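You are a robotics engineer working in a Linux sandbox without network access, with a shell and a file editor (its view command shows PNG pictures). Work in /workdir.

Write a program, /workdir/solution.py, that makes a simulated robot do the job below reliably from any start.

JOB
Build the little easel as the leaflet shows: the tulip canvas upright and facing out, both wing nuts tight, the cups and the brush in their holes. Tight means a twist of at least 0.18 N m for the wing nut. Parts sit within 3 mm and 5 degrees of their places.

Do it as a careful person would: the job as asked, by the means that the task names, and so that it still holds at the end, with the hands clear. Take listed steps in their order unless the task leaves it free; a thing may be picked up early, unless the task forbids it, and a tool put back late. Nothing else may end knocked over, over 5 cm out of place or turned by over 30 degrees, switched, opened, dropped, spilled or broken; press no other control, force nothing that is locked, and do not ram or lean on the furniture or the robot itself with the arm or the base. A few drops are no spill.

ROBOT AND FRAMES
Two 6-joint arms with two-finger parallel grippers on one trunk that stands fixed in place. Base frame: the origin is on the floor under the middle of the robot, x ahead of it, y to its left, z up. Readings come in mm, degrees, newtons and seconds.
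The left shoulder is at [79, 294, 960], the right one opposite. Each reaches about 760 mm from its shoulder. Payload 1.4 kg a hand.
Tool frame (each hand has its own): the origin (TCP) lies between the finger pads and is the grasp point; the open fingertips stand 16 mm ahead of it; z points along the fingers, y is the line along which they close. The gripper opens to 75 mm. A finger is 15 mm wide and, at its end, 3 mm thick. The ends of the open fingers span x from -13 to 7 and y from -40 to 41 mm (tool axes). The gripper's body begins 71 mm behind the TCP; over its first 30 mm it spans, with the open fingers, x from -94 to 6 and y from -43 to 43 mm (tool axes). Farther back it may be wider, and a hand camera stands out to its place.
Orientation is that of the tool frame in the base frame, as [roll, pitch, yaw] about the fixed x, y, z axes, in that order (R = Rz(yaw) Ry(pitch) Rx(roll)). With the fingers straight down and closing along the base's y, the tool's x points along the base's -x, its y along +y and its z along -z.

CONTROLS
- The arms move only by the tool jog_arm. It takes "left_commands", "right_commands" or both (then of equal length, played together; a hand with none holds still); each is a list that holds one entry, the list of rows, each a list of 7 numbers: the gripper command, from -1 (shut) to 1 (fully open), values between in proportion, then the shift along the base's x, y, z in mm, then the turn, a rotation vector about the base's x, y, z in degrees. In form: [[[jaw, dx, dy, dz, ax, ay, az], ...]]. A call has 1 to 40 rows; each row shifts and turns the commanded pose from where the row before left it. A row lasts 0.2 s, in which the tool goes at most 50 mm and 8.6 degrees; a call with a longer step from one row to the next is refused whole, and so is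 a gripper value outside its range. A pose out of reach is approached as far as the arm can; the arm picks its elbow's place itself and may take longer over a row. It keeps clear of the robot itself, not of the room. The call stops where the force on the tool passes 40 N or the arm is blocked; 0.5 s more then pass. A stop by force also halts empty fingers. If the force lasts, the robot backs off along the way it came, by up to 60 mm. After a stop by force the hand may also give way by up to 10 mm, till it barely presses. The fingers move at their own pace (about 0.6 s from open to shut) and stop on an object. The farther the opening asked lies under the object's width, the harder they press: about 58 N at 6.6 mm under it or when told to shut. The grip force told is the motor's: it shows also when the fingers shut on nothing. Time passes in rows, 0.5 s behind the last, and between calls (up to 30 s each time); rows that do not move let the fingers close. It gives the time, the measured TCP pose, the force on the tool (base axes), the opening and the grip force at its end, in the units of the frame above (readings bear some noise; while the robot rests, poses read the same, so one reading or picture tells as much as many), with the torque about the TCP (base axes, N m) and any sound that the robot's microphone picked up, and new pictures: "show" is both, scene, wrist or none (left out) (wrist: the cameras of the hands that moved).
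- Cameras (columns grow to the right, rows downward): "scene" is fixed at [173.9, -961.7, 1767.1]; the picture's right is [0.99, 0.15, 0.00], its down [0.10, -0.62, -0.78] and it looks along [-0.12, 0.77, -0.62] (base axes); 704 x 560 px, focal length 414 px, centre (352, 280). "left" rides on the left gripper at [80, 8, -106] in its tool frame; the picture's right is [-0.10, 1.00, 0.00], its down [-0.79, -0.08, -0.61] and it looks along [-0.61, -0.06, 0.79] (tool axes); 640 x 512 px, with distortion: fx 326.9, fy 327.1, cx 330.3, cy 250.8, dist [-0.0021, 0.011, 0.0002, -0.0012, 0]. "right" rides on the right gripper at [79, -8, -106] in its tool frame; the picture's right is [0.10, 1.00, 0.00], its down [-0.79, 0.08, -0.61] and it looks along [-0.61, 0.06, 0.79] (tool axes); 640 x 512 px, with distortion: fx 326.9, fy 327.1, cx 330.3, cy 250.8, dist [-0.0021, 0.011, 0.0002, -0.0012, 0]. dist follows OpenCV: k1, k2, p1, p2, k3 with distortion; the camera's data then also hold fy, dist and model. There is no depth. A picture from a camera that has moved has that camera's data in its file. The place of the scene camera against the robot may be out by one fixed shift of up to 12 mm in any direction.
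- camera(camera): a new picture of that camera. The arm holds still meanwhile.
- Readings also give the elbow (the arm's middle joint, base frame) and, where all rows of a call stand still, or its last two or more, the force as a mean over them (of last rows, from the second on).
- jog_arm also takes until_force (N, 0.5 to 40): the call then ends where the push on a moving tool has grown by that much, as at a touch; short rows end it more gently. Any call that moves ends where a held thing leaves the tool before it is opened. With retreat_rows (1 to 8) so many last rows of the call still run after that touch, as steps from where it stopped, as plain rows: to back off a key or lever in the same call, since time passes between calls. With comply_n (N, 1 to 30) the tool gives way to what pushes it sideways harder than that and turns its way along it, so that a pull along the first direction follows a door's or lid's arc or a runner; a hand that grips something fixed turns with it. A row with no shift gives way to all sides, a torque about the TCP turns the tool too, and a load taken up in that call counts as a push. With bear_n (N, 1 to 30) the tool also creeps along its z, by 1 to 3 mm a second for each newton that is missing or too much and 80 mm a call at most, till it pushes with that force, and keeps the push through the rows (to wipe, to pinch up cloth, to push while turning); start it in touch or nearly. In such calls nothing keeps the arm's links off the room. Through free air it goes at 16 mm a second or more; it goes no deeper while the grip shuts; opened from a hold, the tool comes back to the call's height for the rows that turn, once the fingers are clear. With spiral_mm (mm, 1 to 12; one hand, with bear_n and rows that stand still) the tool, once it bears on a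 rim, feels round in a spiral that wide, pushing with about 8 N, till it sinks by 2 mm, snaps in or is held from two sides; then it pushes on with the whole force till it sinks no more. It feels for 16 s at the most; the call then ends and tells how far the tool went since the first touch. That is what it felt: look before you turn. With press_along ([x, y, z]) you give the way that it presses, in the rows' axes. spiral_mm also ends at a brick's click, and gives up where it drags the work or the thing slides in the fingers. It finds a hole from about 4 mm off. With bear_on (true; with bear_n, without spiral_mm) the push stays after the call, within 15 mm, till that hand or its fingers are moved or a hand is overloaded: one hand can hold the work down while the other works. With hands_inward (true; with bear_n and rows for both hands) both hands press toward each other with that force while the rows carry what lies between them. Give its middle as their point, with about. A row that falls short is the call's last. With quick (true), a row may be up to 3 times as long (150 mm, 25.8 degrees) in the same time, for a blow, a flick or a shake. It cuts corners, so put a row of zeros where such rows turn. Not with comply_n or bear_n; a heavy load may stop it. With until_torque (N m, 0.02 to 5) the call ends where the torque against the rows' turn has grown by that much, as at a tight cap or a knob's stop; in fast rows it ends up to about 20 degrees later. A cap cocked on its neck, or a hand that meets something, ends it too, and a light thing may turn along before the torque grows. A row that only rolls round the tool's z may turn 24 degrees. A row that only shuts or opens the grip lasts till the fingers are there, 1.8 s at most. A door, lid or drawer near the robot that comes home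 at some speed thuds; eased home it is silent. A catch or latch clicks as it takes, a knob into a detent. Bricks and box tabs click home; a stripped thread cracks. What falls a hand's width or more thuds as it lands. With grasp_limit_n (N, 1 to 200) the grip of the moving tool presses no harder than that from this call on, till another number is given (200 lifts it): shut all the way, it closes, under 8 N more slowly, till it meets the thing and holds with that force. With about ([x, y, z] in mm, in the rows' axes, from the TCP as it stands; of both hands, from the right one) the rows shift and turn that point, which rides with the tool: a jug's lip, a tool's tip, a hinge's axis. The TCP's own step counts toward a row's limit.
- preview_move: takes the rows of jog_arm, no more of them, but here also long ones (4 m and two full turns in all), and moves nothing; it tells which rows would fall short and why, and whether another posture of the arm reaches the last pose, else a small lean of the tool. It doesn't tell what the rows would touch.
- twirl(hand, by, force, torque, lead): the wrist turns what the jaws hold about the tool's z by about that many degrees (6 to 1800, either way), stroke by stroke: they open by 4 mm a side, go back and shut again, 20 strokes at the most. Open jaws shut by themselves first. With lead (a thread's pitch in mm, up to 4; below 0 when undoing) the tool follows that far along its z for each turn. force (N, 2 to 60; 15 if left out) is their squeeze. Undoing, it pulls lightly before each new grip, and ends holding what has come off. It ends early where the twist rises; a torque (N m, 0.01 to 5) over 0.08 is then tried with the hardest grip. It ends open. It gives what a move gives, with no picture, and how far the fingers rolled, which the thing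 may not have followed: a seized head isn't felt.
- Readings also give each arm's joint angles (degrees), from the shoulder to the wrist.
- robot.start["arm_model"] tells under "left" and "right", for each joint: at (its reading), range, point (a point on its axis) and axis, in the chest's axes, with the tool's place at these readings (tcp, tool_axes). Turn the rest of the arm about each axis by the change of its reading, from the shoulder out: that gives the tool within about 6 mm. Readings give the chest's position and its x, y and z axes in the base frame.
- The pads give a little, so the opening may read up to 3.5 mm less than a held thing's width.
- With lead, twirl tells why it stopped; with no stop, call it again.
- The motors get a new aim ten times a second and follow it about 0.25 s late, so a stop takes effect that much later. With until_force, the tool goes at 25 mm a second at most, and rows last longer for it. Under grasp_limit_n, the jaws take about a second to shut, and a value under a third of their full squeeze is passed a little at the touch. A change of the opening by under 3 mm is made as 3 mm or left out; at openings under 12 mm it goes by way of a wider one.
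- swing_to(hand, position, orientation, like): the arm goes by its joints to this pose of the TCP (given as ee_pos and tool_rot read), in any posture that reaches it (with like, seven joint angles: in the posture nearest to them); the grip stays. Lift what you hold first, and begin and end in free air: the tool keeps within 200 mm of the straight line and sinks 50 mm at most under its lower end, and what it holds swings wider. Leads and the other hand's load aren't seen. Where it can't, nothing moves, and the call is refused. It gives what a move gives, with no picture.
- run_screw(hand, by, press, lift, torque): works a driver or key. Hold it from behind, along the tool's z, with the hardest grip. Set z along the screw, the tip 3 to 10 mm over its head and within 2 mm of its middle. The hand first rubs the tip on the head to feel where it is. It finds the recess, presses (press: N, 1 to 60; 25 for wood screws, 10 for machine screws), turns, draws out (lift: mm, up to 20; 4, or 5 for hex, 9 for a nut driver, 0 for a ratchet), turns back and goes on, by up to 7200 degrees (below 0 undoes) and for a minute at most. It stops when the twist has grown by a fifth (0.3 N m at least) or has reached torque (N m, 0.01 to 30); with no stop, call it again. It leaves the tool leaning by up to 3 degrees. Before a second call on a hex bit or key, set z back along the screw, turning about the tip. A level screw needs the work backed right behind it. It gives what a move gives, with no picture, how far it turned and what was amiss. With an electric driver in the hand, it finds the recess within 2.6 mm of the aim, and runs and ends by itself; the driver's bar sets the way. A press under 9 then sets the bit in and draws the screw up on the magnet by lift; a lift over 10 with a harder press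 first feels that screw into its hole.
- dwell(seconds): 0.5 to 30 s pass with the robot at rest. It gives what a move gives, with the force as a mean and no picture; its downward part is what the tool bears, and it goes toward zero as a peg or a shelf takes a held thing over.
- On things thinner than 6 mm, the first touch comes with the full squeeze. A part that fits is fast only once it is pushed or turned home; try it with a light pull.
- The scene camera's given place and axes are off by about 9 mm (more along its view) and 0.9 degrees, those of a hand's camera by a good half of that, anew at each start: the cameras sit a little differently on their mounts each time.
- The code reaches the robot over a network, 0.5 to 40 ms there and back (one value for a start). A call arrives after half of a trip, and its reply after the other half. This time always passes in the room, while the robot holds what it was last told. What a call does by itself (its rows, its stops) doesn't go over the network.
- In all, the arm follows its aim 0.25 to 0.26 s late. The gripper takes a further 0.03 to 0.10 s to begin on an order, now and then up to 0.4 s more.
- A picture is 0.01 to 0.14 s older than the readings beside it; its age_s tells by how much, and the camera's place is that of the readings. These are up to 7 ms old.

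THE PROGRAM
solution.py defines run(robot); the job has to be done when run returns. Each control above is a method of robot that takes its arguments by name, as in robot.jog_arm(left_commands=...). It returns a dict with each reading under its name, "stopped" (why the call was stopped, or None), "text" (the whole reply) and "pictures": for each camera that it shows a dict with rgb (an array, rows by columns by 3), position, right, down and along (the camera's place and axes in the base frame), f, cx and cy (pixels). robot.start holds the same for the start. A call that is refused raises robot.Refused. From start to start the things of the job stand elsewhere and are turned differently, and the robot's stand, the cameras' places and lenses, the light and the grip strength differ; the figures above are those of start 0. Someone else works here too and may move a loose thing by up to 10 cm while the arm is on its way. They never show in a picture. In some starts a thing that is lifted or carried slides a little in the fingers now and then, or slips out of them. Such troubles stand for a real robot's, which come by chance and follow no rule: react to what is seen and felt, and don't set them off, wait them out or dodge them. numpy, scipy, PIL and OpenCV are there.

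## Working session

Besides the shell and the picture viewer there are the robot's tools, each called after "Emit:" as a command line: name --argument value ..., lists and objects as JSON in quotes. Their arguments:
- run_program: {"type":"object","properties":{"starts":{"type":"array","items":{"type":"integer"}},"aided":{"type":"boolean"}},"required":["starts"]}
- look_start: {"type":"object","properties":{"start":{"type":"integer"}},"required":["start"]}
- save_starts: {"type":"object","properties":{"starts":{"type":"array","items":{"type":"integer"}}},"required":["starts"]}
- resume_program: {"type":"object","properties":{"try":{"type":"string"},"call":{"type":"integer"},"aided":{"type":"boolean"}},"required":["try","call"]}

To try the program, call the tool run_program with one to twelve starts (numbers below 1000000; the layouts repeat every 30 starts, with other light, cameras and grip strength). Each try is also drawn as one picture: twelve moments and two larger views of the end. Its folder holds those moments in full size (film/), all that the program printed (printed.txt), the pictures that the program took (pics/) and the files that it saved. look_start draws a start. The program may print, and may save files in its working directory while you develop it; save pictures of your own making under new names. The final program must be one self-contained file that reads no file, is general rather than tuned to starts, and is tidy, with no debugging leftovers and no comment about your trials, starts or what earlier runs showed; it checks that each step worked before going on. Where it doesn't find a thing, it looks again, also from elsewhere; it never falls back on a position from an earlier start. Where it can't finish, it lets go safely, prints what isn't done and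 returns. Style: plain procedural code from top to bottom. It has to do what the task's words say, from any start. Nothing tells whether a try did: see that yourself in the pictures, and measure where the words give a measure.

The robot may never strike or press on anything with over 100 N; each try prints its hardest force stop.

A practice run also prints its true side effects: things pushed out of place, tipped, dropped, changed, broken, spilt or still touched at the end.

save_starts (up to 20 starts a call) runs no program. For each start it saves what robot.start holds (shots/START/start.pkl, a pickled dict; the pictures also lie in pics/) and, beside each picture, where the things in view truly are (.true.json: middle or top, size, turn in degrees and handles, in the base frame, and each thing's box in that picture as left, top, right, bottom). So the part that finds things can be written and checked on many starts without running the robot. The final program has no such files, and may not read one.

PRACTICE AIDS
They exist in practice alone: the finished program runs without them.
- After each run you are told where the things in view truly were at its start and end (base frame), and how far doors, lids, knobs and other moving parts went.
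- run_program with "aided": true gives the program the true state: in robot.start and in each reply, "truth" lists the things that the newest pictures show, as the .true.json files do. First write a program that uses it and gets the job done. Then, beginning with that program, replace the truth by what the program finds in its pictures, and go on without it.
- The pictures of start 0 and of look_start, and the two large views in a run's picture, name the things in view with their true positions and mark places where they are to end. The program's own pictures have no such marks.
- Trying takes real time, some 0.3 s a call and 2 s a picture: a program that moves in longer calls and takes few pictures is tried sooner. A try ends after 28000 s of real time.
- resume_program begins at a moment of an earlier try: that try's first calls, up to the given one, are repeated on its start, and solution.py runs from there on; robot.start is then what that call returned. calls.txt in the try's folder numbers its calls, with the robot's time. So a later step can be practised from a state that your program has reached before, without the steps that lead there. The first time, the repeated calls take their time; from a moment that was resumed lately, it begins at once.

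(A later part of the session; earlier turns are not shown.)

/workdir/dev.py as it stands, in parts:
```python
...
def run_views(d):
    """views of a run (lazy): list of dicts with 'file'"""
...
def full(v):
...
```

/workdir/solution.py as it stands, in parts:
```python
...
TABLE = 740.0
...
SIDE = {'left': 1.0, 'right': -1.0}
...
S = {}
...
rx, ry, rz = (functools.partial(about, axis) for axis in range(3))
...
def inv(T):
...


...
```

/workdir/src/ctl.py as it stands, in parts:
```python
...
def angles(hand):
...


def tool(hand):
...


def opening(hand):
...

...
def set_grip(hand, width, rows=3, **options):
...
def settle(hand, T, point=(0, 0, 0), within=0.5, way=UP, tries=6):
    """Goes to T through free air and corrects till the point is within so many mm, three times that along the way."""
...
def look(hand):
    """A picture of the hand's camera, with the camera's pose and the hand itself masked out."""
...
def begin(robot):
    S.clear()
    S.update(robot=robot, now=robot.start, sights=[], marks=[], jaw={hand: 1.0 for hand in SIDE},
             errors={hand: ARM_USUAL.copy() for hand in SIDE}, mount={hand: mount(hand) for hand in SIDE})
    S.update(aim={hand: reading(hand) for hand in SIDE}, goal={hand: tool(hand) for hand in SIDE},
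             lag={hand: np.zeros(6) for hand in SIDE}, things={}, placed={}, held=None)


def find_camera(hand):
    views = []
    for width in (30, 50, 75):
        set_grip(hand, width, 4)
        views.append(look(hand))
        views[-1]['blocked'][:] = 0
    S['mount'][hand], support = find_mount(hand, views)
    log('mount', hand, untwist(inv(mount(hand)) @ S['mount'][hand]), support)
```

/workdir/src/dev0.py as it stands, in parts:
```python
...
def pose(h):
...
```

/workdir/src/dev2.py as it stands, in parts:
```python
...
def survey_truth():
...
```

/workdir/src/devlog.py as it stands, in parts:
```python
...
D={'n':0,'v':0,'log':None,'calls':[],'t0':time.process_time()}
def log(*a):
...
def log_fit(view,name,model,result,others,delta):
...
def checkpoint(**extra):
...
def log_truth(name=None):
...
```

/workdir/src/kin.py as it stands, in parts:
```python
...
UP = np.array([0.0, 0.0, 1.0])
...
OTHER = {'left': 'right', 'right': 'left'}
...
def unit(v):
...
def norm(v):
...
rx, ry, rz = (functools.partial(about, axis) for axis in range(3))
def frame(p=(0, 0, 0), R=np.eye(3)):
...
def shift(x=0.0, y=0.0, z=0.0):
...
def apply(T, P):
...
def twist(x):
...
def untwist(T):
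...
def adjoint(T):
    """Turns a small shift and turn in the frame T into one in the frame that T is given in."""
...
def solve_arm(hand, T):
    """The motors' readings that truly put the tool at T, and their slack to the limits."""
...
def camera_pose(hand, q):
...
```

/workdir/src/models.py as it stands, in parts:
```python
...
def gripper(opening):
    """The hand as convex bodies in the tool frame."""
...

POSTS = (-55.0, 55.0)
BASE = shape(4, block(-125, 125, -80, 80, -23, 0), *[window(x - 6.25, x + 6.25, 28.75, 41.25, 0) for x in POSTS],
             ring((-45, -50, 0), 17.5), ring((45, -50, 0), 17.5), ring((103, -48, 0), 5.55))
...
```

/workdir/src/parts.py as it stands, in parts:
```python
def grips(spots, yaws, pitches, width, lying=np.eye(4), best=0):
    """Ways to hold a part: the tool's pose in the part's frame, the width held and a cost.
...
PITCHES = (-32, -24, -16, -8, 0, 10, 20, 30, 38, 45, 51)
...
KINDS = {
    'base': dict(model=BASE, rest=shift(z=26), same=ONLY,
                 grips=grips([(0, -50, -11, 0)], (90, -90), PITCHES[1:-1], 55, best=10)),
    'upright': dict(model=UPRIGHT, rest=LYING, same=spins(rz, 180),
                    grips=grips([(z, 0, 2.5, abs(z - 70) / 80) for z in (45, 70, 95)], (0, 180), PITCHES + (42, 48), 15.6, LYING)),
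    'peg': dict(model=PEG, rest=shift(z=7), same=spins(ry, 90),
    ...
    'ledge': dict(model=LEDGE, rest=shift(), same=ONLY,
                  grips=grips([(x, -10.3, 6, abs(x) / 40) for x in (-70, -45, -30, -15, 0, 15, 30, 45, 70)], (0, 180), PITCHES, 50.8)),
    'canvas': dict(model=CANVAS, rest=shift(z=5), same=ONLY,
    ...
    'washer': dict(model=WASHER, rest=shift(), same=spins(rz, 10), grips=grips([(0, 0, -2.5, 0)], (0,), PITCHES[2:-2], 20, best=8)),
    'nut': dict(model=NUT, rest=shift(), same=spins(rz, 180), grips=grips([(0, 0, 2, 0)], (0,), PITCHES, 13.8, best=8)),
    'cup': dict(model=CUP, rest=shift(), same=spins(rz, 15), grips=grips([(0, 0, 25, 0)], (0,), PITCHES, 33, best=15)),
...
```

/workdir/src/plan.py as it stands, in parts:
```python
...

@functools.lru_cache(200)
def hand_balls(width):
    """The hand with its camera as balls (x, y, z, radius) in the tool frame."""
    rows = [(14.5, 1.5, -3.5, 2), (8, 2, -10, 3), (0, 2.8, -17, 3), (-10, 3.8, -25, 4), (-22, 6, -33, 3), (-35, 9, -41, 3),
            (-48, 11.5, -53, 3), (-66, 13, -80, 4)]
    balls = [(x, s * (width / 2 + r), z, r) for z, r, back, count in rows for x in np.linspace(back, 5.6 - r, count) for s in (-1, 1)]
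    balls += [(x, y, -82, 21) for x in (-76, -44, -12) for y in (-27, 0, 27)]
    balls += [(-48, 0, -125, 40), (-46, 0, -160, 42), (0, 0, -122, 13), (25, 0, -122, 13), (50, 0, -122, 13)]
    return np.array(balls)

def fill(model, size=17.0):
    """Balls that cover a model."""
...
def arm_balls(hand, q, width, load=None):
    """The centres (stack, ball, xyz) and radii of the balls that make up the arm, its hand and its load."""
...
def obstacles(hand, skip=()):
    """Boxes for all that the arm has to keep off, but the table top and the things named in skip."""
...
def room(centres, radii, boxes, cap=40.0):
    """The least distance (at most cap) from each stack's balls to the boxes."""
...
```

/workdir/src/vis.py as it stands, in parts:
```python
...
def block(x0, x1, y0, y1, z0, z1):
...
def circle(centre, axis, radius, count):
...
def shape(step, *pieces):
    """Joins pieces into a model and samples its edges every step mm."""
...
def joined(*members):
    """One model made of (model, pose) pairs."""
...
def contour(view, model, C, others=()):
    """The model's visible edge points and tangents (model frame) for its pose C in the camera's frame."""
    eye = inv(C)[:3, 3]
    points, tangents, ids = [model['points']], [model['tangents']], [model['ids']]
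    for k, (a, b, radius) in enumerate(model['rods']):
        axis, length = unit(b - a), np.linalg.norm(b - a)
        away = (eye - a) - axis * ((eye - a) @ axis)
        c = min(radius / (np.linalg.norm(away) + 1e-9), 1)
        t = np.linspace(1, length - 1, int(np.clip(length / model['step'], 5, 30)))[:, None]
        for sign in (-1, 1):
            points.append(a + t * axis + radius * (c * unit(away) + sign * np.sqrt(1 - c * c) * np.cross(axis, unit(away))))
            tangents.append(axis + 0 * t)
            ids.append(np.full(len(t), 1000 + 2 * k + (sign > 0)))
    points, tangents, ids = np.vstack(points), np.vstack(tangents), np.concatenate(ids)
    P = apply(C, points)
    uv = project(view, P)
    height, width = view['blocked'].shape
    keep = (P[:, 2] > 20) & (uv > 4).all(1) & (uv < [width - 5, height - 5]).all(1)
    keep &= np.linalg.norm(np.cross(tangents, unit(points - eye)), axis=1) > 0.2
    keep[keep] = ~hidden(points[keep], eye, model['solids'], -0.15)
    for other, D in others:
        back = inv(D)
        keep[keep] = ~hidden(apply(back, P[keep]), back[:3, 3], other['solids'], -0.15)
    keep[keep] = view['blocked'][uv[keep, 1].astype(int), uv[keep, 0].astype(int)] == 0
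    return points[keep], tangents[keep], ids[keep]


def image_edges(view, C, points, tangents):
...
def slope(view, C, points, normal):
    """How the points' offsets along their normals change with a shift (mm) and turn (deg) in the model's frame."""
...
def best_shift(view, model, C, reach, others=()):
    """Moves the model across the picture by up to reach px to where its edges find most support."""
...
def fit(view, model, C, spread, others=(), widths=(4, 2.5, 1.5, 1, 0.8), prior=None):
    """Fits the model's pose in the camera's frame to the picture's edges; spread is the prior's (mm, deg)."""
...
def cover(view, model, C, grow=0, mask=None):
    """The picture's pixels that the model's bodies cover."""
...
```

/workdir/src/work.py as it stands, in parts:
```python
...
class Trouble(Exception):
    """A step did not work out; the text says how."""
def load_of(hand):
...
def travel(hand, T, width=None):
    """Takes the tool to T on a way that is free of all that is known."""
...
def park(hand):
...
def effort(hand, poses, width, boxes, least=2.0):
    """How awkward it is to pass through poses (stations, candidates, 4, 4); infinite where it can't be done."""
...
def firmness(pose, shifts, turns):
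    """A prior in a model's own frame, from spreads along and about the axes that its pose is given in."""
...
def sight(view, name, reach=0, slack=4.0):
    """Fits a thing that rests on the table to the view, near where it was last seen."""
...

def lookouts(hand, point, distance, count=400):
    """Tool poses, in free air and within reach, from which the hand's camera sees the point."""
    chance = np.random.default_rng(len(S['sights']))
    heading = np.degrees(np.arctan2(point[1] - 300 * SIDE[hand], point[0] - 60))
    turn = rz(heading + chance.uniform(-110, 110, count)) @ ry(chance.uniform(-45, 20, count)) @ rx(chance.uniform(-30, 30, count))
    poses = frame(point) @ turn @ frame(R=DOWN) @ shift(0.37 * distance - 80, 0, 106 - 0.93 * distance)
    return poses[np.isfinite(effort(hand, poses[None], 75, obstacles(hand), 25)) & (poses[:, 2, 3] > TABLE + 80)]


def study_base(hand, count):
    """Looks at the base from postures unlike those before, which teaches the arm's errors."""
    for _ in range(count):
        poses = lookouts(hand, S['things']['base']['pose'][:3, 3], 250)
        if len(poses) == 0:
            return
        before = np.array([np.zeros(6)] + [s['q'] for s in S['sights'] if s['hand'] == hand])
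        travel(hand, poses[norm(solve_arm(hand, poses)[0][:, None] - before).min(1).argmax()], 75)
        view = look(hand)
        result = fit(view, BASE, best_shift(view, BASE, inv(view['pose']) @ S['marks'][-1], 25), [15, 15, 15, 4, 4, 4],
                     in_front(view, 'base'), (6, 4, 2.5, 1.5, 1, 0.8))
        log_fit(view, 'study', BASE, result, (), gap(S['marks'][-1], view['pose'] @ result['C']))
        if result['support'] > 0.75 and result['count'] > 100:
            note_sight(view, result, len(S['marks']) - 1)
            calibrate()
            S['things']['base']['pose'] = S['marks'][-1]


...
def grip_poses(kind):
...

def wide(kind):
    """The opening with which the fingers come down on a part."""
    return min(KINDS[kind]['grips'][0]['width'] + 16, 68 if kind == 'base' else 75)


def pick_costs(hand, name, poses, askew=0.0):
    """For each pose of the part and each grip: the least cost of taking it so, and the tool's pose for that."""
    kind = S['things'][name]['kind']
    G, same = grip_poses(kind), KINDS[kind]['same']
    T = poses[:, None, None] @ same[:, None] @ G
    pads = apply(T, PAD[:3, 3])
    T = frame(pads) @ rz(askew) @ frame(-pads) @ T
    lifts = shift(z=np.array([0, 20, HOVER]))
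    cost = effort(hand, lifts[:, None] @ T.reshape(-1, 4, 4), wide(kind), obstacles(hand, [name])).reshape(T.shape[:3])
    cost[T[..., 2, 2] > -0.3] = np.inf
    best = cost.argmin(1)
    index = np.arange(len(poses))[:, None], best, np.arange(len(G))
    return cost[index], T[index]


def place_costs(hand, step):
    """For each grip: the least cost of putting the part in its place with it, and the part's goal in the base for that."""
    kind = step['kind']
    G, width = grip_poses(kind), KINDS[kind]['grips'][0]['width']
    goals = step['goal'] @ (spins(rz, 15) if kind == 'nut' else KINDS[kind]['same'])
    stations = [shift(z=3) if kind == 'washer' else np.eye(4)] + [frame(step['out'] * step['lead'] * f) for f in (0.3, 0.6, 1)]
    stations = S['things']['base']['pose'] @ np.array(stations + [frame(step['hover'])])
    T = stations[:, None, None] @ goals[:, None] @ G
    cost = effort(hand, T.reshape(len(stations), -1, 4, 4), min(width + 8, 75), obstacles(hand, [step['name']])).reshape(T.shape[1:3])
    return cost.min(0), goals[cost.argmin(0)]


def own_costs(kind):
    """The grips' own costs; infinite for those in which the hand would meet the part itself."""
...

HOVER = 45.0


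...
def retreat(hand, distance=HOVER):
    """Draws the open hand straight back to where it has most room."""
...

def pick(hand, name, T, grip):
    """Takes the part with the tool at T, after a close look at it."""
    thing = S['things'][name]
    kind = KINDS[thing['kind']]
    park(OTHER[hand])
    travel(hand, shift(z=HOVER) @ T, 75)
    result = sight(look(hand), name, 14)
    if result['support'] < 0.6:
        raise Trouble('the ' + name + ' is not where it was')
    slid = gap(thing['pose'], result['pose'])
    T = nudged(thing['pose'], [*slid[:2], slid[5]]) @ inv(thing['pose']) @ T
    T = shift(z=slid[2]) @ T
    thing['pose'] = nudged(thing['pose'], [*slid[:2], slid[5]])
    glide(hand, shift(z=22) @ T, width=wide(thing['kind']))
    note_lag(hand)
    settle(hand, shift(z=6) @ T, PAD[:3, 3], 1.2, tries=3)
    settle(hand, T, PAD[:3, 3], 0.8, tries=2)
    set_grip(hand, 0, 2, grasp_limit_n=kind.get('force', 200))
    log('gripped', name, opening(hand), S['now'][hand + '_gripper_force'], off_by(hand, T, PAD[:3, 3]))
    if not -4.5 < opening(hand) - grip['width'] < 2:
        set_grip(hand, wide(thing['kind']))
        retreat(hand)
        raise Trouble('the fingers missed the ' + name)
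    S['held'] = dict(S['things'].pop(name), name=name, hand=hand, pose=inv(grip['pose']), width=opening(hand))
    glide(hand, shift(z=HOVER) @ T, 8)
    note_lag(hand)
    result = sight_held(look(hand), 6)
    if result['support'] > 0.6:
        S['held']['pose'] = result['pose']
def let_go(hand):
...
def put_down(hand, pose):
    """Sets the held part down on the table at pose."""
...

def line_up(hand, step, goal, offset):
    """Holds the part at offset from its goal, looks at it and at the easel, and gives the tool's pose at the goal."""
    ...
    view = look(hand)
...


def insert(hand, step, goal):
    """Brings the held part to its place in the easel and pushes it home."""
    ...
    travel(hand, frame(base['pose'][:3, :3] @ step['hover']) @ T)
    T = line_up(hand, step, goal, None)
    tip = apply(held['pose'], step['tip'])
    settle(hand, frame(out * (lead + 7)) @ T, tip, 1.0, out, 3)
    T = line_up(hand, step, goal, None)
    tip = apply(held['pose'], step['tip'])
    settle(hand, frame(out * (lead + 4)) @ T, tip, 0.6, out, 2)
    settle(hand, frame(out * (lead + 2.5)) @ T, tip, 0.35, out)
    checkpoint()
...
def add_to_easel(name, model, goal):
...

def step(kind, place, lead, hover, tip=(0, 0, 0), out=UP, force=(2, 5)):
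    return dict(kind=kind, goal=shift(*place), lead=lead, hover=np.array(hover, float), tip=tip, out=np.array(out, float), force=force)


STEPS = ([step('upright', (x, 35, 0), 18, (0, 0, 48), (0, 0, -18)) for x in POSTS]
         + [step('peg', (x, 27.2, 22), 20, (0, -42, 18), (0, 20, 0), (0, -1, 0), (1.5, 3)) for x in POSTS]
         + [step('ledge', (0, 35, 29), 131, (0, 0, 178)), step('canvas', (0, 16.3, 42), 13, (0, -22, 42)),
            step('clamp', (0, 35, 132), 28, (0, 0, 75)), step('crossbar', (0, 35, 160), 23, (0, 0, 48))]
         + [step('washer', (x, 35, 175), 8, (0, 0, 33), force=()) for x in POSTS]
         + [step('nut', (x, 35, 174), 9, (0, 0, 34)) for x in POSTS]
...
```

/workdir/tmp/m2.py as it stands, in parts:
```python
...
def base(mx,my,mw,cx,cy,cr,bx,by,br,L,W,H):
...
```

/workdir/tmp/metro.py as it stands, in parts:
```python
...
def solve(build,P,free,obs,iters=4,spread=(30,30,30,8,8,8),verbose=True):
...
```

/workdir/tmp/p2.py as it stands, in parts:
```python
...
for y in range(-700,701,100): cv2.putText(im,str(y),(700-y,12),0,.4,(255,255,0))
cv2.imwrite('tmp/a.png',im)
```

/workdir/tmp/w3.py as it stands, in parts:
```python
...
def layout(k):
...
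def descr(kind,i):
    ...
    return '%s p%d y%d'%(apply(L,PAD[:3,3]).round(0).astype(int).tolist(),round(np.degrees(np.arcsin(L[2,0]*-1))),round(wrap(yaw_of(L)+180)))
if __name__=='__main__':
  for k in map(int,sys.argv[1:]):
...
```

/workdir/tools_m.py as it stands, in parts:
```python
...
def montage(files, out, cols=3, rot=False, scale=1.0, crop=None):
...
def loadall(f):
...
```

```bash
cd /workdir; python3 - <<'EOF'
s=open('src/work.py').read()
s=s.replace('''obstacles(hand, [step['name']])).reshape(T.shape[1:3])''','''obstacles(hand, skip), 1.2).reshape(T.shape[1:3])''')
s=s.replace("def place_costs(hand, step):","def place_costs(hand, step, skip):")
s=s.replace("def pick_costs(hand, name, poses, askew=0.0):","def pick_costs(hand, name, poses, askew=0.0, skip=()):").replace("wide(kind), obstacles(hand, [name]))","wide(kind), obstacles(hand, [name, *skip]))")
s=s.replace('''    cost = effort(hand, lifts[:, None] @ T.reshape(-1, 4, 4), wide(kind), obstacles(hand, [name, *skip])).reshape(T.shape[:3])
    cost[T[..., 2, 2] > -0.3] = np.inf
''','''    width = KINDS[kind]['grips'][0]['width']
    cost = np.full(T.shape[:3], np.inf)
    some = (T[..., 2, 2] < -0.4) & (np.abs(T[..., 2, 1]) < 0.2) & (wide(kind, askew) <= 75)
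    cost[some] = effort(hand, lifts[:, None] @ T[some], wide(kind, askew), obstacles(hand, [name, *skip]))
''').replace("    width = KINDS[kind]['grips'][0]['width']\n    cost = np.full(T.shape[:3]","    cost = np.full(T.shape[:3]")
s=s.replace('''def wide(kind):
    """The opening with which the fingers come down on a part."""
    return min(KINDS[kind]['grips'][0]['width'] + 16, 68 if kind == 'base' else 75)
''','''def wide(kind, askew=0.0):
    """The opening with which the fingers come down on a part, when turned askew to it by so many degrees."""
    a = np.radians(abs(askew))
    return (KINDS[kind]['grips'][0]['width'] + 24 * np.sin(a)) / np.cos(a) + (13 if kind == 'base' else 16 - 8 * (a > 0))
''')
s=s.replace('''HOVER = 45.0
''','''def free_spots(name, keep_off=(), count=240):
    """Poses in which the part could rest on the table with room about it."""
    thing = S['things'][name]
    rest, balls = KINDS[thing['kind']]['rest'], fill(thing['model'], 30)
    rest = frame(-apply(rest, balls[:, :3].mean(0)) * [1, 1, 0]) @ rest
    chance = np.random.default_rng(len(S['placed']))
    x, y, yaw = chance.uniform([240, -520, 0], [520, 520, 360], (3000, 3)).T
    poses = shift(x, y, TABLE) @ rz(yaw) @ rest
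    centres = apply(poses, balls[:, :3])
    near, low, high = S['table']
    inside = ((centres[..., :2] > [near + 35, low + 35]).all(-1) & (centres[..., 1] < high - 35)).all(1)
    free = room(centres, balls[:, 3], obstacles('left', [name]) + list(keep_off), 45) * inside
    order = np.argsort(-free, kind='stable')[:count]
    return poses[order[free[order] > 8]]


def next_move(name, step, skip=(), keep_off=()):
    """The cheapest next move of the part: into the easel, or to a spot on the table from which it gets there.

    Without a step the part is only put out of the way, clear of the boxes keep_off.
    """
    thing = S['things'][name]
    kind = thing['kind']
    own = own_costs(kind)

    def both(function, *arguments):
        return [np.array(part) for part in zip(*[function(hand, *arguments) for hand in SIDE])]

    def move(cost, T, askew=0.0, **target):
        side, grip = np.unravel_index(cost.argmin(), cost.shape)
        return dict(name=name, cost=cost.min(), hand=list(SIDE)[side], grip=KINDS[kind]['grips'][grip], T=T[side, 0, grip], askew=askew,
                    **{key: value[side, grip] for key, value in target.items()})

    take, T = both(pick_costs, name, thing['pose'][None], 0.0, skip)
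    moves = []
    if step:
        finish, goals = both(place_costs, step, [name, *skip])
        moves.append(move(take[:, 0] + own + finish, T, goal=goals))
        if moves[0]['cost'] < 5 or np.isinf(finish + own).all():
            return moves[0]
    spots = free_spots(name, keep_off)
    at_spot, tools = both(pick_costs, name, spots)
    at_spot, rest = at_spot + own, np.zeros(len(spots))
    if step:
        for _ in range(3):
            rest = (at_spot + finish[:, None]).min((0, 2)) + 3
            finish = np.minimum(finish, (at_spot + rest[:, None]).min(1))
    onward = at_spot + rest[:, None]
    spot = np.take_along_axis(tools, onward.argmin(1)[:, None, :, None, None], 1)[:, 0] @ inv(grip_poses(kind))
    moves.append(move(take[:, 0] + onward.min(1), T, spot=spot))
    for askew in (8, -8, 16, -16, 25, -25, 35, -35, 45, -45):
        if min(m['cost'] for m in moves) > 9 + abs(askew) / 8:
            take, T = both(pick_costs, name, thing['pose'][None], askew, skip)
            moves.append(move(take[:, 0] + onward.min(1) + 2 + abs(askew) / 8, T, askew, spot=spot))
    return min(moves, key=lambda m: m['cost'])


HOVER = 45.0
''')
open('src/work.py','w').write(s)
s=open('src/parts.py').read()
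s=s.replace("grips([(0, 0, 2, 0)], (0,), PITCHES, 13.8, best=8)","grips([(0, 0, 2.5, 0)], (0,), PITCHES, 13.8, best=25)")
s=s.replace("[(x, -10.3, 6, abs(x) / 40) for x in (-70, -45, -30, -15, 0, 15, 30, 45, 70)], (0, 180), PITCHES, 50.8)","[(x, -10.3, 9, abs(x) / 60) for x in (-78, -72, -35, 0, 35, 72, 78)], (0, 180), PITCHES + (48,), 50.8)")
open('src/parts.py','w').write(s)
s=open('tmp/w3.py').read()
s=s[:s.index("if __name__")]+'''
def idx(kind,g): return [i for i,x in enumerate(KINDS[kind]['grips']) if x is g][0]
if __name__=='__main__':
  for k in map(int,sys.argv[1:]):
    layout(k); print('layout',k)
    for st in STEPS:
        kind=st['kind']; t0=time.time()
        names=[n for n,t in S['things'].items() if t['kind']==kind]
        for tries in range(4):
            m=min([next_move(n,st) for n in names],key=lambda m:m['cost']); P=S['things'][m['name']]['pose']
            print(' ',m['name'],P[:2,3].round(0),round(m['cost'],1),m['hand'],descr(kind,idx(kind,m['grip'])),m['askew'],'spot' in m and m['spot'][:2,3].round(0),round(time.time()-t0,1))
            if 'goal' in m or np.isinf(m['cost']): break
            S['things'][m['name']]['pose']=m['spot']; names=[m['name']]
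        S['things'].pop(m['name']); add_to_easel(m['name'],KINDS[kind]['model'],st['goal'])
'''
open('tmp/w3.py','w').write(s)
EOF
python3 tmp/w3.py 11 28
```

```text
layout 11
  upright 1 [291. 236.] 1.5 left [70, 0, 9] p-24 y0 0.0 False 1.6
  upright 2 [209. 258.] 12.5 right [45, 0, 12] p51 y0 16 [ 231. -476.] 1.3
  upright 2 [ 231. -476.] 1.6 right [70, 0, 9] p-24 y0 0.0 False 1.4
  peg 2 [235. -38.] 7.1 right [0, -13, 9] p-8 y-90 0.0 [256. -99.] 1.1
  peg 2 [256. -99.] 2.7 left [0, -13, 11] p48 y90 0.0 False 1.1
  peg 1 [202. 190.] 7.1 left [0, -13, 9] p-8 y-90 0.0 [289. 279.] 0.5
  peg 1 [289. 279.] 2.6 right [0, -13, 11] p48 y90 0.0 False 0.6
  ledge [ 387. -186.] 3.8 right [78, -10, 18] p48 y-180 0.0 False 0.1
  canvas [475. 310.] 1.3 left [0, 0, 81] p20 y0 0.0 False 0.0
  clamp [400. 336.] 2.5 left [0, -15, 11] p20 y0 0.0 False 0.0
  crossbar [529.   9.] 11.2 right [-25, 0, 12] p38 y0 8 [243. 224.] 2.0
  crossbar [243. 224.] 2.1 left [0, 0, 11] p30 y0 0.0 False 2.0
  washer 2 [ 465. -230.] 3.4 right [0, 0, 7] p38 y0 0.0 False 0.1
  washer 1 [ 454. -183.] 2.8 right [0, 0, 7] p38 y0 0.0 False 0.1
  nut 1 [273.  43.] 8.5 right [0, 0, 10] p10 y0 0.0 [ 320. -124.] 1.3
  nut 1 [ 320. -124.] 4.0 left [0, 0, 12] p38 y0 0.0 False 1.3
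  nut 2 [538. 120.] 15.0 left [0, 0, 9] p-16 y0 -16 [398. 403.] 0.7
  nut 2 [398. 403.] 4.1 left [0, 0, 12] p38 y0 0.0 False 0.8
  cup 1 [ 272. -202.] 1.3 left [0, 0, 34] p38 y0 0.0 False 0.5
  cup 2 [ 205. -281.] 1.8 right [0, 0, 31] p-8 y0 0.0 False 0.3
  brush [ 465. -130.] 0.7 right [0, 0, 68] p38 y0 0.0 False 0.2
layout 28
  upright 1 [294. 303.] 2.7 left [95, 0, 9] p-32 y0 0.0 False 1.7
  upright 2 [186. 299.] inf left [45, 0, 9] p-32 y0 0.0 False 1.4
  peg 1 [220. 210.] 7.3 left [0, -13, 9] p-8 y90 0.0 [287. 501.] 1.0
  peg 1 [287. 501.] 2.9 left [0, -13, 11] p48 y90 0.0 False 1.0
  peg 2 [191.  58.] 12.8 left [0, -13, 9] p-24 y-90 25 [248. 256.] 0.5
  peg 2 [248. 256.] 2.6 right [0, -13, 11] p48 y90 0.0 False 0.6
  ledge [ 384. -158.] 4.0 right [78, -10, 18] p48 y-180 0.0 False 0.1
  canvas [475. 360.] 1.5 left [0, 0, 81] p20 y0 0.0 False 0.1
  clamp [398. 450.] 2.0 left [0, -15, 9] p-16 y-180 0.0 False 0.0
  crossbar [223. -58.] 2.4 left [0, 0, 11] p30 y0 0.0 False 0.0
  washer 1 [ 465. -180.] 3.7 left [0, 0, 7] p38 y0 0.0 False 0.1
  washer 2 [ 465. -135.] 3.2 right [0, 0, 7] p38 y0 0.0 False 0.1
  nut 2 [284. 166.] 4.3 left [0, 0, 11] p30 y0 0.0 False 0.7
  nut 1 [532. 199.] 13.4 left [0, 0, 12] p45 y0 -16 [ 337. -128.] 0.6
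  nut 1 [ 337. -128.] 4.0 left [0, 0, 12] p38 y0 0.0 False 0.7
  cup 1 [ 304. -215.] 1.5 left [0, 0, 34] p38 y0 0.0 False 0.3
  cup 2 [ 214. -180.] 1.7 left [0, 0, 34] p45 y0 0.0 False 0.2
  brush [465. -80.] 0.6 right [0, 0, 68] p38 y0 0.0 False 0.2
```

```bash
cd /workdir; python3 - <<'EOF'
s=open('src/work.py').read()
a=s.index("def line_up(");b=s.index("def insert(")
s=s[:a]+'''def easel_parts(step):
    """The models, in the base's frame, of what the step's part fits into and of the rest of the easel."""
    members = {'base': (BASE, np.eye(4)), **S['placed']}
    mates = [name for name, (model, pose) in members.items() if name.split()[0] == step['mate']
             and (step['mate'] != 'upright' or pose[0, 3] * step['goal'][0, 3] >= 0)]
    rest = [member for name, member in members.items() if name not in mates]
    return joined(*[members[name] for name in mates]), {'solids': joined(*rest)['solids'] if rest else []}


def around(view, step, mate, rest):
    """What may hide the held part and what may hide its mate, placed in the view."""
    held, back = S['held'], inv(view['pose'])
    hand, W = back @ tool(held['hand']), back @ S['things']['base']['pose']
    others = [(thing['model'], back @ thing['pose']) for name, thing in S['things'].items()
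              if name != 'base' and norm(thing['pose'][:2, 3] - S['things']['base']['pose'][:2, 3]) < 330] + [(rest, W)]
    if view['hand'] != held['hand']:
        others.append((bulky(round(opening(held['hand'])), held['hand']), hand))
    return others + [(mate, W)], others + [(held['model'], hand @ held['pose'])]


def slop(C, point):
    """The spread, in a model's frame, that a fit has beyond its own reckoning: most along the line of sight."""
    line = (inv(C)[:3, 3] - point) * 0.008
    spread = np.diag(np.square([0.1] * 3 + [0.15] * 3))
    spread[:3, :3] += np.outer(line, line)
    return spread


def edge_info(view, model, C, others):
    points, tangents, _ = contour(view, model, C, others)
    if len(points) < 8:
        return np.zeros((6, 6))
    J = slope(view, C, points, image_edges(view, C, points, tangents)[1])
    return J.T @ J / 4


def watch(step, goal, poses):
    """Takes the free hand to where its camera best sees the held part meet its place."""
    held, W = S['held'], S['things']['base']['pose']
    hand, mate, rest = OTHER[held['hand']], *easel_parts(step)
    tips = np.array(step['tips'], float)
    point = apply(W @ frame(step['out'] * step['lead']) @ goal, tips.mean(0))
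    boxes = obstacles(hand)
    for T in poses:
        centres, radii = arm_balls(held['hand'], solve_arm(held['hand'], T)[0][None], 75, load_of(held['hand']))
        boxes += [(np.eye(4), c - r, c + r) for c, r in zip(centres[0], radii) if r > 10]
    options = np.concatenate([lookouts(hand, point, distance, boxes)[:25] for distance in (200, 250, 310)])
    part = tool(held['hand']) @ held['pose']
    own = unit((inv(part) @ camera_pose(held['hand'], angles(held['hand'])))[:3, 3] - tips.mean(0))
    known = np.diag(1 / np.square([2.0] * 6))
    known[:3, :3] += (np.eye(3) - np.outer(own, own)) / 0.6 ** 2
    across = np.eye(3) - np.outer(step['out'], step['out']) * 0.8
    doubts = []
    for T in options:
        view = dict(S['blank'][hand], pose=T @ S['mount'][hand])
        for_part, for_mate = around(view, step, mate, rest)
        C, E, X = inv(view['pose']) @ part, inv(view['pose']) @ W, adjoint(inv(part) @ W)
        spread = X @ np.linalg.inv(edge_info(view, mate, E, for_mate) + EASEL_KNOWN) @ X.T + slop(C, tips.mean(0))
        info = edge_info(view, held['model'], C, for_part)
        spread = np.linalg.inv(known + np.linalg.solve(np.eye(6) + info @ spread, info))
        at_tips = [across @ goal[:3, :3] @ adjoint(frame(-tip))[:3] for tip in tips]
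        doubts.append(np.sqrt(max(np.trace(A @ spread @ A.T) for A in at_tips)))
    for k in np.argsort(doubts)[:4]:
        try:
            travel(hand, options[k], 75)
            log('watch', len(options), np.sort(doubts)[[0, len(doubts) // 2]], options[k][:3, 3])
            return [hand]
        except Trouble:
            continue
    return []


def line_up(step, hands):
    """Measures how the held part stands to its place in the easel, with the cameras of these hands."""
    held, W = S['held'], S['things']['base']['pose']
    mate, rest = easel_parts(step)
    X = inv(W) @ tool(held['hand']) @ held['pose']
    total, pull = firmness(held['pose'], (2.5, 1.5, 2.5), (1.5, 3, 1.5)), np.zeros(6)
    hold, seen = total.copy(), 0
    for hand in hands:
        view = look(hand)
        for_part, for_mate = around(view, step, mate, rest)
        prior = inv(view['pose']) @ W
        easel = fit(view, mate, best_shift(view, mate, prior, 4, for_mate), EASEL_KNOWN, for_mate, (2.5, 1.5, 1, 0.8), prior)
        log_fit(view, 'mate', mate, easel, for_mate, untwist(inv(prior) @ easel['C']))
        if easel['support'] < 0.45:
            easel.update(C=prior, info=np.zeros((6, 6)))
        prior = easel['C'] @ X
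        part = fit(view, held['model'], best_shift(view, held['model'], prior, 6, for_part), hold, for_part, prior=prior)
        log_fit(view, held['name'], held['model'], part, for_part, untwist(inv(prior) @ part['C']))
        if part['support'] > 0.45:
            A = adjoint(inv(X))
            spread = A @ np.linalg.inv(easel['info'] + EASEL_KNOWN) @ A.T + slop(part['C'], np.mean(step['tips'], 0))
            damp = np.linalg.inv(np.eye(6) + part['info'] @ spread)
            total += damp @ part['info']
            pull += damp @ (part['info'] + hold) @ untwist(inv(prior) @ part['C'])
            seen += easel['support'] >= 0.45
    change = np.linalg.solve(total, pull)
    log('line_up', seen, change, np.sqrt(np.diag(np.linalg.inv(total))))
    held['pose'] = held['pose'] @ twist(change)
    return seen


EASEL_KNOWN = np.diag(1 / np.square([1.5, 1.5, 1.0, 0.3, 0.3, 0.5]))


'''+s[b:]
s=s.replace('''    T = line_up(hand, step, goal, None)
    tip = apply(held['pose'], step['tip'])
    settle(hand, frame(out * (lead + 7)) @ T, tip, 1.0, out, 3)
    T = line_up(hand, step, goal, None)
    tip = apply(held['pose'], step['tip'])
''','''    hands = [hand] + watch(step, goal, [T, frame(out * lead) @ T])
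    for height in (7, 4):
        line_up(step, hands)
        T = base['pose'] @ goal @ inv(held['pose'])
        tip = apply(held['pose'], np.mean(step['tips'], 0))
        settle(hand, frame(out * (lead + height)) @ T, tip, 1.0, out, 3)
''').replace("    settle(hand, frame(out * (lead + 4)) @ T, tip, 0.6, out, 2)\n","")
s=s.replace("def lookouts(hand, point, distance, count=400):","def lookouts(hand, point, distance, boxes, count=500):").replace("75, obstacles(hand), 25))","75, boxes, 25))").replace("['pose'][:3, 3], 250)","['pose'][:3, 3], 250, obstacles(hand))")
s=s.replace("ry(chance.uniform(-45, 20, count))","ry(chance.uniform(-60, 20, count))")
a=s.index("def step(kind")
s=s[:a]+'''def step(kind, mate, place, lead, hover, tips=((0, 0, 0),), out=UP, force=(2, 5)):
    return dict(kind=kind, mate=mate, goal=shift(*place), lead=lead, hover=np.array(hover, float), tips=tips, out=np.array(out, float), force=force)


ENDS = [(x, 0, 0) for x in POSTS]
STEPS = ([step('upright', 'base', (x, 35, 0), 18, (0, 0, 48), [(0, 0, -18)]) for x in POSTS[::-1]]
         + [step('peg', 'upright', (x, 27.2, 22), 20, (0, -42, 18), [(0, 20, 0)], (0, -1, 0), (1.5, 3)) for x in POSTS]
         + [step('ledge', 'upright', (0, 35, 29), 131, (0, 0, 178), ENDS), step('canvas', 'ledge', (0, 16.3, 42), 13, (0, -22, 42), ENDS),
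            step('clamp', 'upright', (0, 35, 132), 28, (0, 0, 75), ENDS), step('crossbar', 'upright', (0, 35, 160), 23, (0, 0, 48), ENDS)]
         + [step('washer', 'upright', (x, 35, 175), 8, (0, 0, 33), force=()) for x in POSTS]
         + [step('nut', 'upright', (x, 35, 174), 9, (0, 0, 34)) for x in POSTS]
         + [step('cup', 'base', (x, -50, -16), 16, (0, 0, 45)) for x in (-45, 45)] + [step('brush', 'base', (103, -48, -16), 16, (0, 0, 45))])
'''
s=s.replace("def pick(hand, name, T, grip):\n    \"\"\"Takes the part with the tool at T, after a close look at it.\"\"\"\n","def pick(move):\n    \"\"\"Takes a part as planned, after a close look at it.\"\"\"\n    hand, name, T, grip = (move[key] for key in ('hand', 'name', 'T', 'grip'))\n")
s=s.replace("width=wide(thing['kind']))","width=wide(thing['kind'], move['askew']))").replace("        set_grip(hand, wide(thing['kind']))","        set_grip(hand, wide(thing['kind'], move['askew']))")
open('src/work.py','w').write(s)
s=open('src/models.py').read()
s=s.replace('''POSTS = (''','''@functools.lru_cache(200)
def bulky(opening, hand):
    """The hand with its camera and wrist, as it hides things from the other camera."""
    y = 8 * SIDE[hand]
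    extra = block(68, 108, y - 18, y + 18, -138, -92)['solids'] + block(-12, 70, y - 14, y + 14, -136, -108)['solids']
    return {'solids': gripper(opening)['solids'] + extra + block(-130, 0, -45, 45, -290, -135)['solids'], 'margin': 1.2}


POSTS = (''')
open('src/models.py','w').write(s)
s=open('src/vis.py').read()
s=s.replace("back[:3, 3], other['solids'], -0.15)","back[:3, 3], other['solids'], other.get('margin', -0.15))")
open('src/vis.py','w').write(s)
s=open('src/ctl.py').read()
s=s.replace("things={}, placed={}, held=None)","things={}, placed={}, held=None, blank={})")
s=s.replace("    log('mount', hand","    S['blank'][hand] = {key: views[-1][key] for key in ('hand', 'fx', 'fy', 'cx', 'cy', 'dist')}\n    S['blank'][hand]['blocked'] = cover(views[-1], gripper(75), inv(S['mount'][hand]), 3)\n    log('mount', hand")
open('src/ctl.py','w').write(s)
EOF
cat > build.sh <<'EOF'
#!/bin/bash
cd /workdir/src; cat kin.py vis.py models.py parts.py devlog.py ctl.py plan.py work.py "$@" > ../solution.py
EOF
cat > src/t5.py <<'EOF'
def do_step(st):
    names=[n for n,t in S['things'].items() if t['kind']==st['kind']]
    for tries in range(4):
        m=min([next_move(n,st) for n in names],key=lambda m:m['cost']); names=[m['name']]; h=m['hand']
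        log('=== MOVE',m['name'],h,m['cost'],m['askew'],'goal' in m)
        if np.isinf(m['cost']): raise Trouble('no plan')
        pick(m)
        if 'goal' in m:
            insert(h,st,m['goal']); held=let_go(h); add_to_easel(held['name'],held['model'],m['goal']); retreat(h)
            look(OTHER[h]); log_truth(); park(h); checkpoint(); return
        put_down(h,m['spot'])
def run(robot):
    begin(robot); survey_truth(); checkpoint()
    try:
        for st in STEPS[:8]: do_step(st)
    except Trouble as e: print('trouble',e); log('TROUBLE',e)
    print('calls',D['n'],'cpu',time.process_time()-D['t0'])
EOF
cat >> dev.py <<'EOF'
def show_fits(d,ns,out='tmp/a.png',cols=3,size=480,pad=25,crop=True):
    fs=loadall(d+'/fits.pk'); vs={v['n']:v for v in run_views(d)}; ims=[]
    for n in ns:
        im=cv2.imread(vs[n]['file']); own=[f for f in fs if f['n']==n]
        a=np.vstack([f['uv'] for f in own]+[np.zeros((0,2))])
        c=(max(0,int(a[:,0].min()-pad)),max(0,int(a[:,1].min()-pad)),int(a[:,0].max()+pad),int(a[:,1].max()+pad)) if len(a) and crop else (0,0,640,512)
        im=im[c[1]:c[3],c[0]:c[2]]; sc=size/max(im.shape[:2]); im=cv2.resize(im,None,fx=sc,fy=sc,interpolation=cv2.INTER_CUBIC)
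        for k,f in enumerate(own):
            for u,v in (f['uv']-c[:2]+0.5)*sc-0.5: cv2.circle(im,(int(u*8),int(v*8)),6,((255,255,0),(255,0,255),(0,255,0),(0,0,255))[k%4],-1,cv2.LINE_AA,3)
        im=np.ascontiguousarray(im[::-1,::-1]); cv2.putText(im,'%d %s'%(n,vs[n]['hand'][0]),(3,14),0,0.5,(0,255,255),1); ims.append(im)
    montage(ims,out,cols)
EOF
cat > sf.py <<'EOF'
exec(open('/workdir/dev.py').read())
a=sys.argv[1:]; d=sorted(glob.glob('runs/'+a[0]+'*'))[0] if not os.path.isdir('runs/'+a[0]) else 'runs/'+a[0]
opt=dict(x.split('=') for x in a[1:] if '=' in x)
show_fits(d,[int(x) for x in a[1:] if '=' not in x],**{k:int(v) for k,v in opt.items()})
EOF
./build.sh dev2.py t5.py; python3 tmp/w3.py 5 23 3 | head -60
```

```text
layout 5
  upright 1 [297. 349.] 1.5 left [70, 0, 9] p-24 y0 0.0 False 1.8
  upright 2 [178. 338.] 14.9 left [95, 0, 9] p-8 y0 -35 [537. 469.] 2.0
  upright 2 [537. 469.] 2.9 left [95, 0, 12] p48 y-180 0.0 False 2.1
  peg 2 [230.  44.] 7.2 right [0, -13, 9] p-8 y-90 0.0 [283. -70.] 1.7
  peg 2 [283. -70.] 2.8 left [0, -13, 11] p48 y90 0.0 False 1.7
  peg 1 [278. 245.] 7.1 left [0, -13, 8] p0 y90 0.0 [247. -52.] 0.8
  peg 1 [247. -52.] 2.6 left [0, -13, 11] p48 y90 0.0 False 0.8
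  ledge [ 380. -212.] 8.7 right [0, -10, 15] p0 y-180 0.0 [284.  -2.] 4.4
  ledge [284.  -2.] 4.5 right [78, -10, 18] p48 y-180 0.0 False 4.4
  canvas [475. 410.] 2.0 left [0, 0, 81] p20 y0 0.0 False 0.0
  clamp [399. 416.] 2.1 left [0, -15, 9] p-16 y-180 0.0 False 0.0
  crossbar [ 249. -235.] 6.7 right [0, 0, 9] p-8 y0 0.0 [251. -49.] 2.2
  crossbar [251. -49.] 2.2 left [0, 0, 9] p-24 y0 0.0 False 2.3
  washer 1 [458. -87.] 3.0 left [0, 0, 7] p38 y0 0.0 False 0.1
  washer 2 [ 465. -130.] 2.9 left [0, 0, 7] p38 y0 0.0 False 0.1
  nut 2 [ 278. -153.] 5.2 left [0, 0, 11] p20 y0 0.0 False 1.3
  nut 1 [536. -18.] inf left [0, 0, 9] p-32 y0 0.0 False 0.6
  cup 1 [ 539. -142.] 1.6 right [0, 0, 34] p45 y0 0.0 False 0.3
  cup 2 [201. 190.] 1.9 left [0, 0, 32] p-24 y0 0.0 False 0.2
  brush [465. -30.] 0.6 right [0, 0, 68] p38 y0 0.0 False 0.2
layout 23
  upright 1 [298. 213.] 1.4 left [70, 0, 9] p-24 y0 0.0 False 0.0Traceback (most recent call last):
  File "/workdir/tmp/w3.py", line 30, in <module>
    m=min([next_move(n,st) for n in names],key=lambda m:m['cost']); P=S['things'][m['name']]['pose']
ValueError: min() iterable argument is empty
```

Emit:
run_program --starts '[63,75]' --aided true

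```text
start 63: the program ran to its end; ended at 131 s after 83 calls; force stops 0; side effects: hframe post0 is still touched; picture: runs/013_start63/film.png
truly, at the start (base frame, mm): easel base middle [443.0, -30.0, 753.0], turned -92.0 degrees; canvas ledge middle [437.0, -279.0, 753.0], turned 79.0 degrees; tulip canvas middle [525.0, 210.0, 790.0], turned -90.0 degrees; canvas clamp middle [593.0, 126.0, 746.0], turned 76.0 degrees; easel crossbar middle [580.0, -169.0, 746.0], turned -71.0 degrees; red paintbrush middle [515.0, -230.0, 809.0], turned -90.0 degrees; easel upright middle [347.0, 257.0, 748.0], turned 94.0 degrees; ledge peg middle [445.0, 149.0, 747.0], turned -40.0 degrees; washer middle [515.0, -285.0, 757.0], turned -90.0 degrees; dipper cup middle [279.0, -216.0, 761.0], turned 87.0 degrees; easel upright middle [249.0, 245.0, 748.0], turned 89.0 degrees; ledge peg middle [596.0, -57.0, 747.0], turned -142.0 degrees; washer middle [515.0, -330.0, 757.0], turned -90.0 degrees; dipper cup middle [350.0, -314.0, 761.0], turned 113.0 degrees; wing nut middle [275.0, -273.0, 748.0], turned 11.0 degrees; wing nut middle [323.0, 77.0, 748.0], turned -180.0 degrees
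truly, at the end (base frame, mm): easel base middle [443.0, -30.0, 753.0], turned -92.0 degrees; canvas ledge middle [437.0, -279.0, 753.0], turned 79.0 degrees; tulip canvas middle [525.0, 210.0, 790.0], turned -90.0 degrees; canvas clamp middle [593.0, 126.0, 746.0], turned 76.0 degrees; easel crossbar middle [580.0, -169.0, 746.0], turned -71.0 degrees; red paintbrush middle [515.0, -230.0, 809.0], turned -90.0 degrees; easel upright middle [479.0, -85.0, 867.0], turned 88.0 degrees; ledge peg middle [445.0, 149.0, 747.0], turned -40.0 degrees; dipper cup middle [279.0, -216.0, 761.0], turned 87.0 degrees; easel upright middle [249.0, 245.0, 748.0], turned 89.0 degrees; ledge peg middle [596.0, -57.0, 747.0], turned -142.0 degrees; washer middle [515.0, -330.0, 757.0], turned -90.0 degrees; dipper cup middle [350.0, -314.0, 761.0], turned 113.0 degrees; wing nut middle [275.0, -273.0, 748.0], turned 11.0 degrees; wing nut middle [323.0, 77.0, 748.0], turned -180.0 degrees; leaflet middle [754.0, 34.0, 873.0], turned -91.0 degrees
trouble the upright 1 did not go in
calls 83 cpu 4.43459789

start 75: the program ran to its end; ended at 151 s after 91 calls; force stops 0; side effects: none; picture: runs/013_start75/film.png
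truly, at the start (base frame, mm): easel base middle [440.0, 120.0, 753.0], turned -90.0 degrees; canvas ledge middle [438.0, -138.0, 753.0], turned -96.0 degrees; tulip canvas middle [525.0, 360.0, 790.0], turned -90.0 degrees; canvas clamp middle [437.0, 377.0, 746.0], turned 87.0 degrees; easel crossbar middle [278.0, -228.0, 746.0], turned -152.0 degrees; red paintbrush middle [515.0, -80.0, 809.0], turned -90.0 degrees; easel upright middle [354.0, 381.0, 748.0], turned 94.0 degrees; ledge peg middle [288.0, 31.0, 747.0], turned 47.0 degrees; washer middle [515.0, -135.0, 757.0], turned -90.0 degrees; dipper cup middle [271.0, -116.0, 761.0], turned -108.0 degrees; easel upright middle [252.0, 355.0, 748.0], turned 73.0 degrees; ledge peg middle [569.0, 63.0, 747.0], turned 107.0 degrees; washer middle [515.0, -180.0, 757.0], turned -90.0 degrees; dipper cup middle [601.0, -222.0, 761.0], turned 170.0 degrees; wing nut middle [267.0, 120.0, 748.0], turned 157.0 degrees; wing nut middle [368.0, -312.0, 748.0], turned 39.0 degrees
truly, at the end (base frame, mm): easel base middle [440.0, 120.0, 753.0], turned -90.0 degrees; canvas ledge middle [438.0, -138.0, 753.0], turned -96.0 degrees; tulip canvas middle [525.0, 360.0, 790.0], turned -90.0 degrees; canvas clamp middle [437.0, 377.0, 746.0], turned 87.0 degrees; easel crossbar middle [278.0, -228.0, 746.0], turned -152.0 degrees; red paintbrush middle [515.0, -80.0, 809.0], turned -90.0 degrees; easel upright middle [475.0, 65.0, 848.0], turned 90.0 degrees; dipper cup middle [271.0, -116.0, 761.0], turned -108.0 degrees; easel upright middle [283.0, 280.0, 748.0], turned 70.0 degrees; washer middle [515.0, -180.0, 757.0], turned -90.0 degrees; dipper cup middle [601.0, -222.0, 761.0], turned 170.0 degrees;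 wing nut middle [368.0, -312.0, 748.0], turned 39.0 degrees
trouble the upright 2 is not where it was
calls 91 cpu 4.4514825799999995
```

```bash
cd /workdir; grep -v calibrate runs/013_start63/log.txt | cut -c1-190; echo; grep -v calibrate runs/013_start75/log.txt | sed -n '/MOVE/,$p' | cut -c1-190; grep calibrate runs/013_start63/log.txt | tail -1; wc -l runs/013_start63/calls.txt; tail -3 runs/013_start63/calls.txt | cut -c1-200
```

```text
[8] mount left [-4.06  0.32 -1.42  0.29  0.51  0.27] 0.98
[27] mount right [-3.49  1.07 -5.37  0.36  0.18 -0.02] 0.99
[40] ['base', 'ledge', 'canvas', 'clamp', 'crossbar', 'brush', 'upright 1', 'peg 1', 'washer 1', 'cup 1', 'upright 2', 'peg 2', 'washer 2', 'cup 2', 'nut 1', 'nut 2', 'rack', 'stand', 'leafl
[42]   fit study n 285 sup 0.96 [-0.23 -4.48  1.02 -0.42  0.86  0.05]
[44]   fit study n 289 sup 0.97 [-1.39 -2.52  2.7  -0.74  0.95 -0.28]
[46]   fit study n 195 sup 1.0 [ 2.23  2.1   0.   -0.17  0.09  0.28]
[49]   fit study n 285 sup 0.95 [ 1.42  2.54 -0.42  0.22  0.72  0.2 ]
[51]   fit study n 274 sup 0.93 [-0.94  1.89  0.99  0.45  0.73  0.3 ]
[53]   fit study n 242 sup 0.98 [ 1.19 -2.45 -0.75 -0.06 -0.03  0.01]
[54] frame [-6.6  -1.65  0.    0.    0.   -0.11]
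[54] === MOVE upright 1 left 1.38 0.0 True
[56]   fit upright 1 n 207 sup 0.86 [-2.47  2.68 -1.12 -0.04  0.   -0.85]
[59]   settle 2 [-0.14  0.58 -1.01]
[60]   settle 1 [0.26 0.14 0.43]
[61] gripped upright 1 15.1 50.7 [-0.27 -0.34  0.44]
[63]   fit held upright 1 n 162 sup 0.92 [-1.44  0.07  1.19 -0.42 -0.46 -0.35]
[66] watch 50 [0.58 0.85] [ 413.49 -158.52  928.27]
[67]   fit mate n 34 sup 1.0 [ 0.42  0.4   0.11 -0.06 -0.02  0.21]
[67]   fit upright 1 n 171 sup 0.84 [-0.77 -0.63  0.17  0.1   0.2   0.68]
[68]   fit mate n 234 sup 0.99 [ 0.21 -0.76 -0.7  -0.05  0.08  0.21]
[68]   fit upright 1 n 261 sup 0.71 [-1.45 -0.12  1.35  0.27  1.54 -0.98]
[68] line_up 2 [-1.8  -0.06  0.68  0.09  1.11 -0.19] [0.41 0.34 0.4  0.21 0.41 0.5 ]
[71]   settle 3 [ 1.14 -0.95  0.69]
[72]   fit mate n 69 sup 1.0 [-0.27  0.87 -0.89 -0.1  -0.14  0.26]
[72]   fit upright 1 n 162 sup 0.76 [ 1.51 -1.13  0.5   0.03 -0.24  0.41]
[73]   fit mate n 219 sup 0.99 [ 0.31 -0.51 -0.76 -0.02  0.09  0.09]
[73]   fit upright 1 n 261 sup 0.73 [ 1.22 -1.08  0.35 -0.05 -0.1  -0.8 ]
[73] line_up 2 [ 1.33 -1.09  0.56 -0.04 -0.09 -0.3 ] [0.34 0.26 0.29 0.21 0.41 0.55]
[75]   settle 2 [-0.87 -0.17 -0.18]
[80]   settle 5 [-0.06  0.11 -0.34]
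[81] entered? [ 2.49 -1.3  18.42] 18 [ 1.89 -0.55 -1.82 -0.2   0.34 -0.36]
[82] spiral [ 3.36 -2.97 18.42] 18 [ 1.2  -0.71 -0.93  0.48  0.26 -0.31]
[83] TROUBLE the upright 1 did not go in

[54] === MOVE upright 1 left 1.46 0.0 True
[56]   fit upright 1 n 211 sup 0.86 [-1.76  0.57  0.4   0.18  0.03  0.21]
[58]   settle 1 [ 0.75 -0.14 -0.41]
[59]   settle 1 [ 0.22 -0.32 -0.54]
[60] gripped upright 1 15.1 60.0 [-0.18 -0.32 -0.45]
[62]   fit held upright 1 n 124 sup 0.87 [-1.47 -0.11 -0.71  0.01 -0.59 -0.18]
[65] watch 53 [0.54 0.76] [453.84 -19.42 931.14]
[66]   fit mate n 31 sup 1.0 [ 1.03  0.05  0.8  -0.07 -0.14  0.15]
[66]   fit upright 1 n 127 sup 0.7 [-2.24 -0.53 -0.47 -0.07  0.13 -0.99]
[67]   fit mate n 193 sup 0.99 [ 0.49 -0.39 -1.92 -0.06  0.09  0.14]
[67]   fit upright 1 n 260 sup 0.75 [-1.78 -0.59 -0.34  0.24  0.64 -0.91]
[67] line_up 2 [-1.86 -0.5  -0.54  0.04  0.48 -0.99] [0.38 0.34 0.43 0.23 0.34 0.52]
[68]   settle 1 [ 0.21 -0.19 -0.56]
[69]   fit mate n 52 sup 1.0 [ 0.54  0.18  0.4  -0.11 -0.18  0.17]
[69]   fit upright 1 n 124 sup 0.8 [ 0.69  0.05  0.22  0.04 -0.02  0.48]
[70]   fit mate n 184 sup 0.97 [ 0.51 -0.38 -1.84 -0.06  0.11  0.14]
[70]   fit upright 1 n 260 sup 0.7 [ 1.17 -0.28  0.22  0.14 -0.04 -0.48]
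[70] line_up 2 [ 1.06 -0.16  0.14  0.07 -0.05 -0.07] [0.34 0.28 0.35 0.23 0.35 0.55]
[72]   settle 2 [ 0.43  0.76 -0.91]
[78]   settle 6 [-0.89 -0.99 -2.5 ]
[79] entered? [ 0.25  0.19 16.56] 18 [-0.61 -1.06 -2.1  -0.41 -0.32  0.55]
[80] spiral [-0.17  0.15 10.51] 18 [-5.25 -0.95  0.6  -0.03 -1.21  1.5 ]
[81] home? [0.45 0.12 3.55] [-2.96 -2.13 -2.34 -0.46 -0.93  1.36]
[82] pushed 2 [0.47 1.16 0.33] [-0.03 -0.09 -0.14] [-2.86 -1.79 -2.45 -0.17 -0.75  1.18] [2.0, -0.3, 1.8]
[83] pushed 5 [-0.44  1.37 -0.67] [0.16 0.18 0.03] [-1.92 -1.05 -5.19 -0.14 -0.51  0.75] [2.2, 0.6, 5.1]
[84] eased [0.06 0.02 0.82] [ 1.04  0.32 -0.2   0.07  0.26 -0.32]
[87]   TRUTH easel base [  0.   0. -13.] yaw 0.0 tilt 0 [740.0, 766.0]
[87]   TRUTH easel upright [55. 35. 82.] yaw -180.0 tilt 0 [748.0, 949.0]
[88] === MOVE upright 2 left 1.6 0.0 True
[91]   fit upright 2 n 263 sup 0.0 [ 0.46 -0.25  0.01  0.   -0.   -1.38]
[91] TROUBLE the upright 2 is not where it was
[53] calibrate 16 [3.18 7.84] [-0.   0.   0.1  1.4  0.1  2.4  0.   0.   0.1  0.5  0.3  0.   2.4  1.7  1.5  0.1 -0.3 -1.  -0.1 -0.  -0.1] [ 0.1 -0.5  0.4  0.4  1.3  2.6  0.   0.   0.1  0.4  0.3 -0.  -2.4 -1.7  1.9  0.1 -0.3 -0.6 -0.1  0.  -0. ]
83 runs/013_start63/calls.txt
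81 122.9 s jog_arm
82 131.3 s jog_arm
83 131.3 s camera
```

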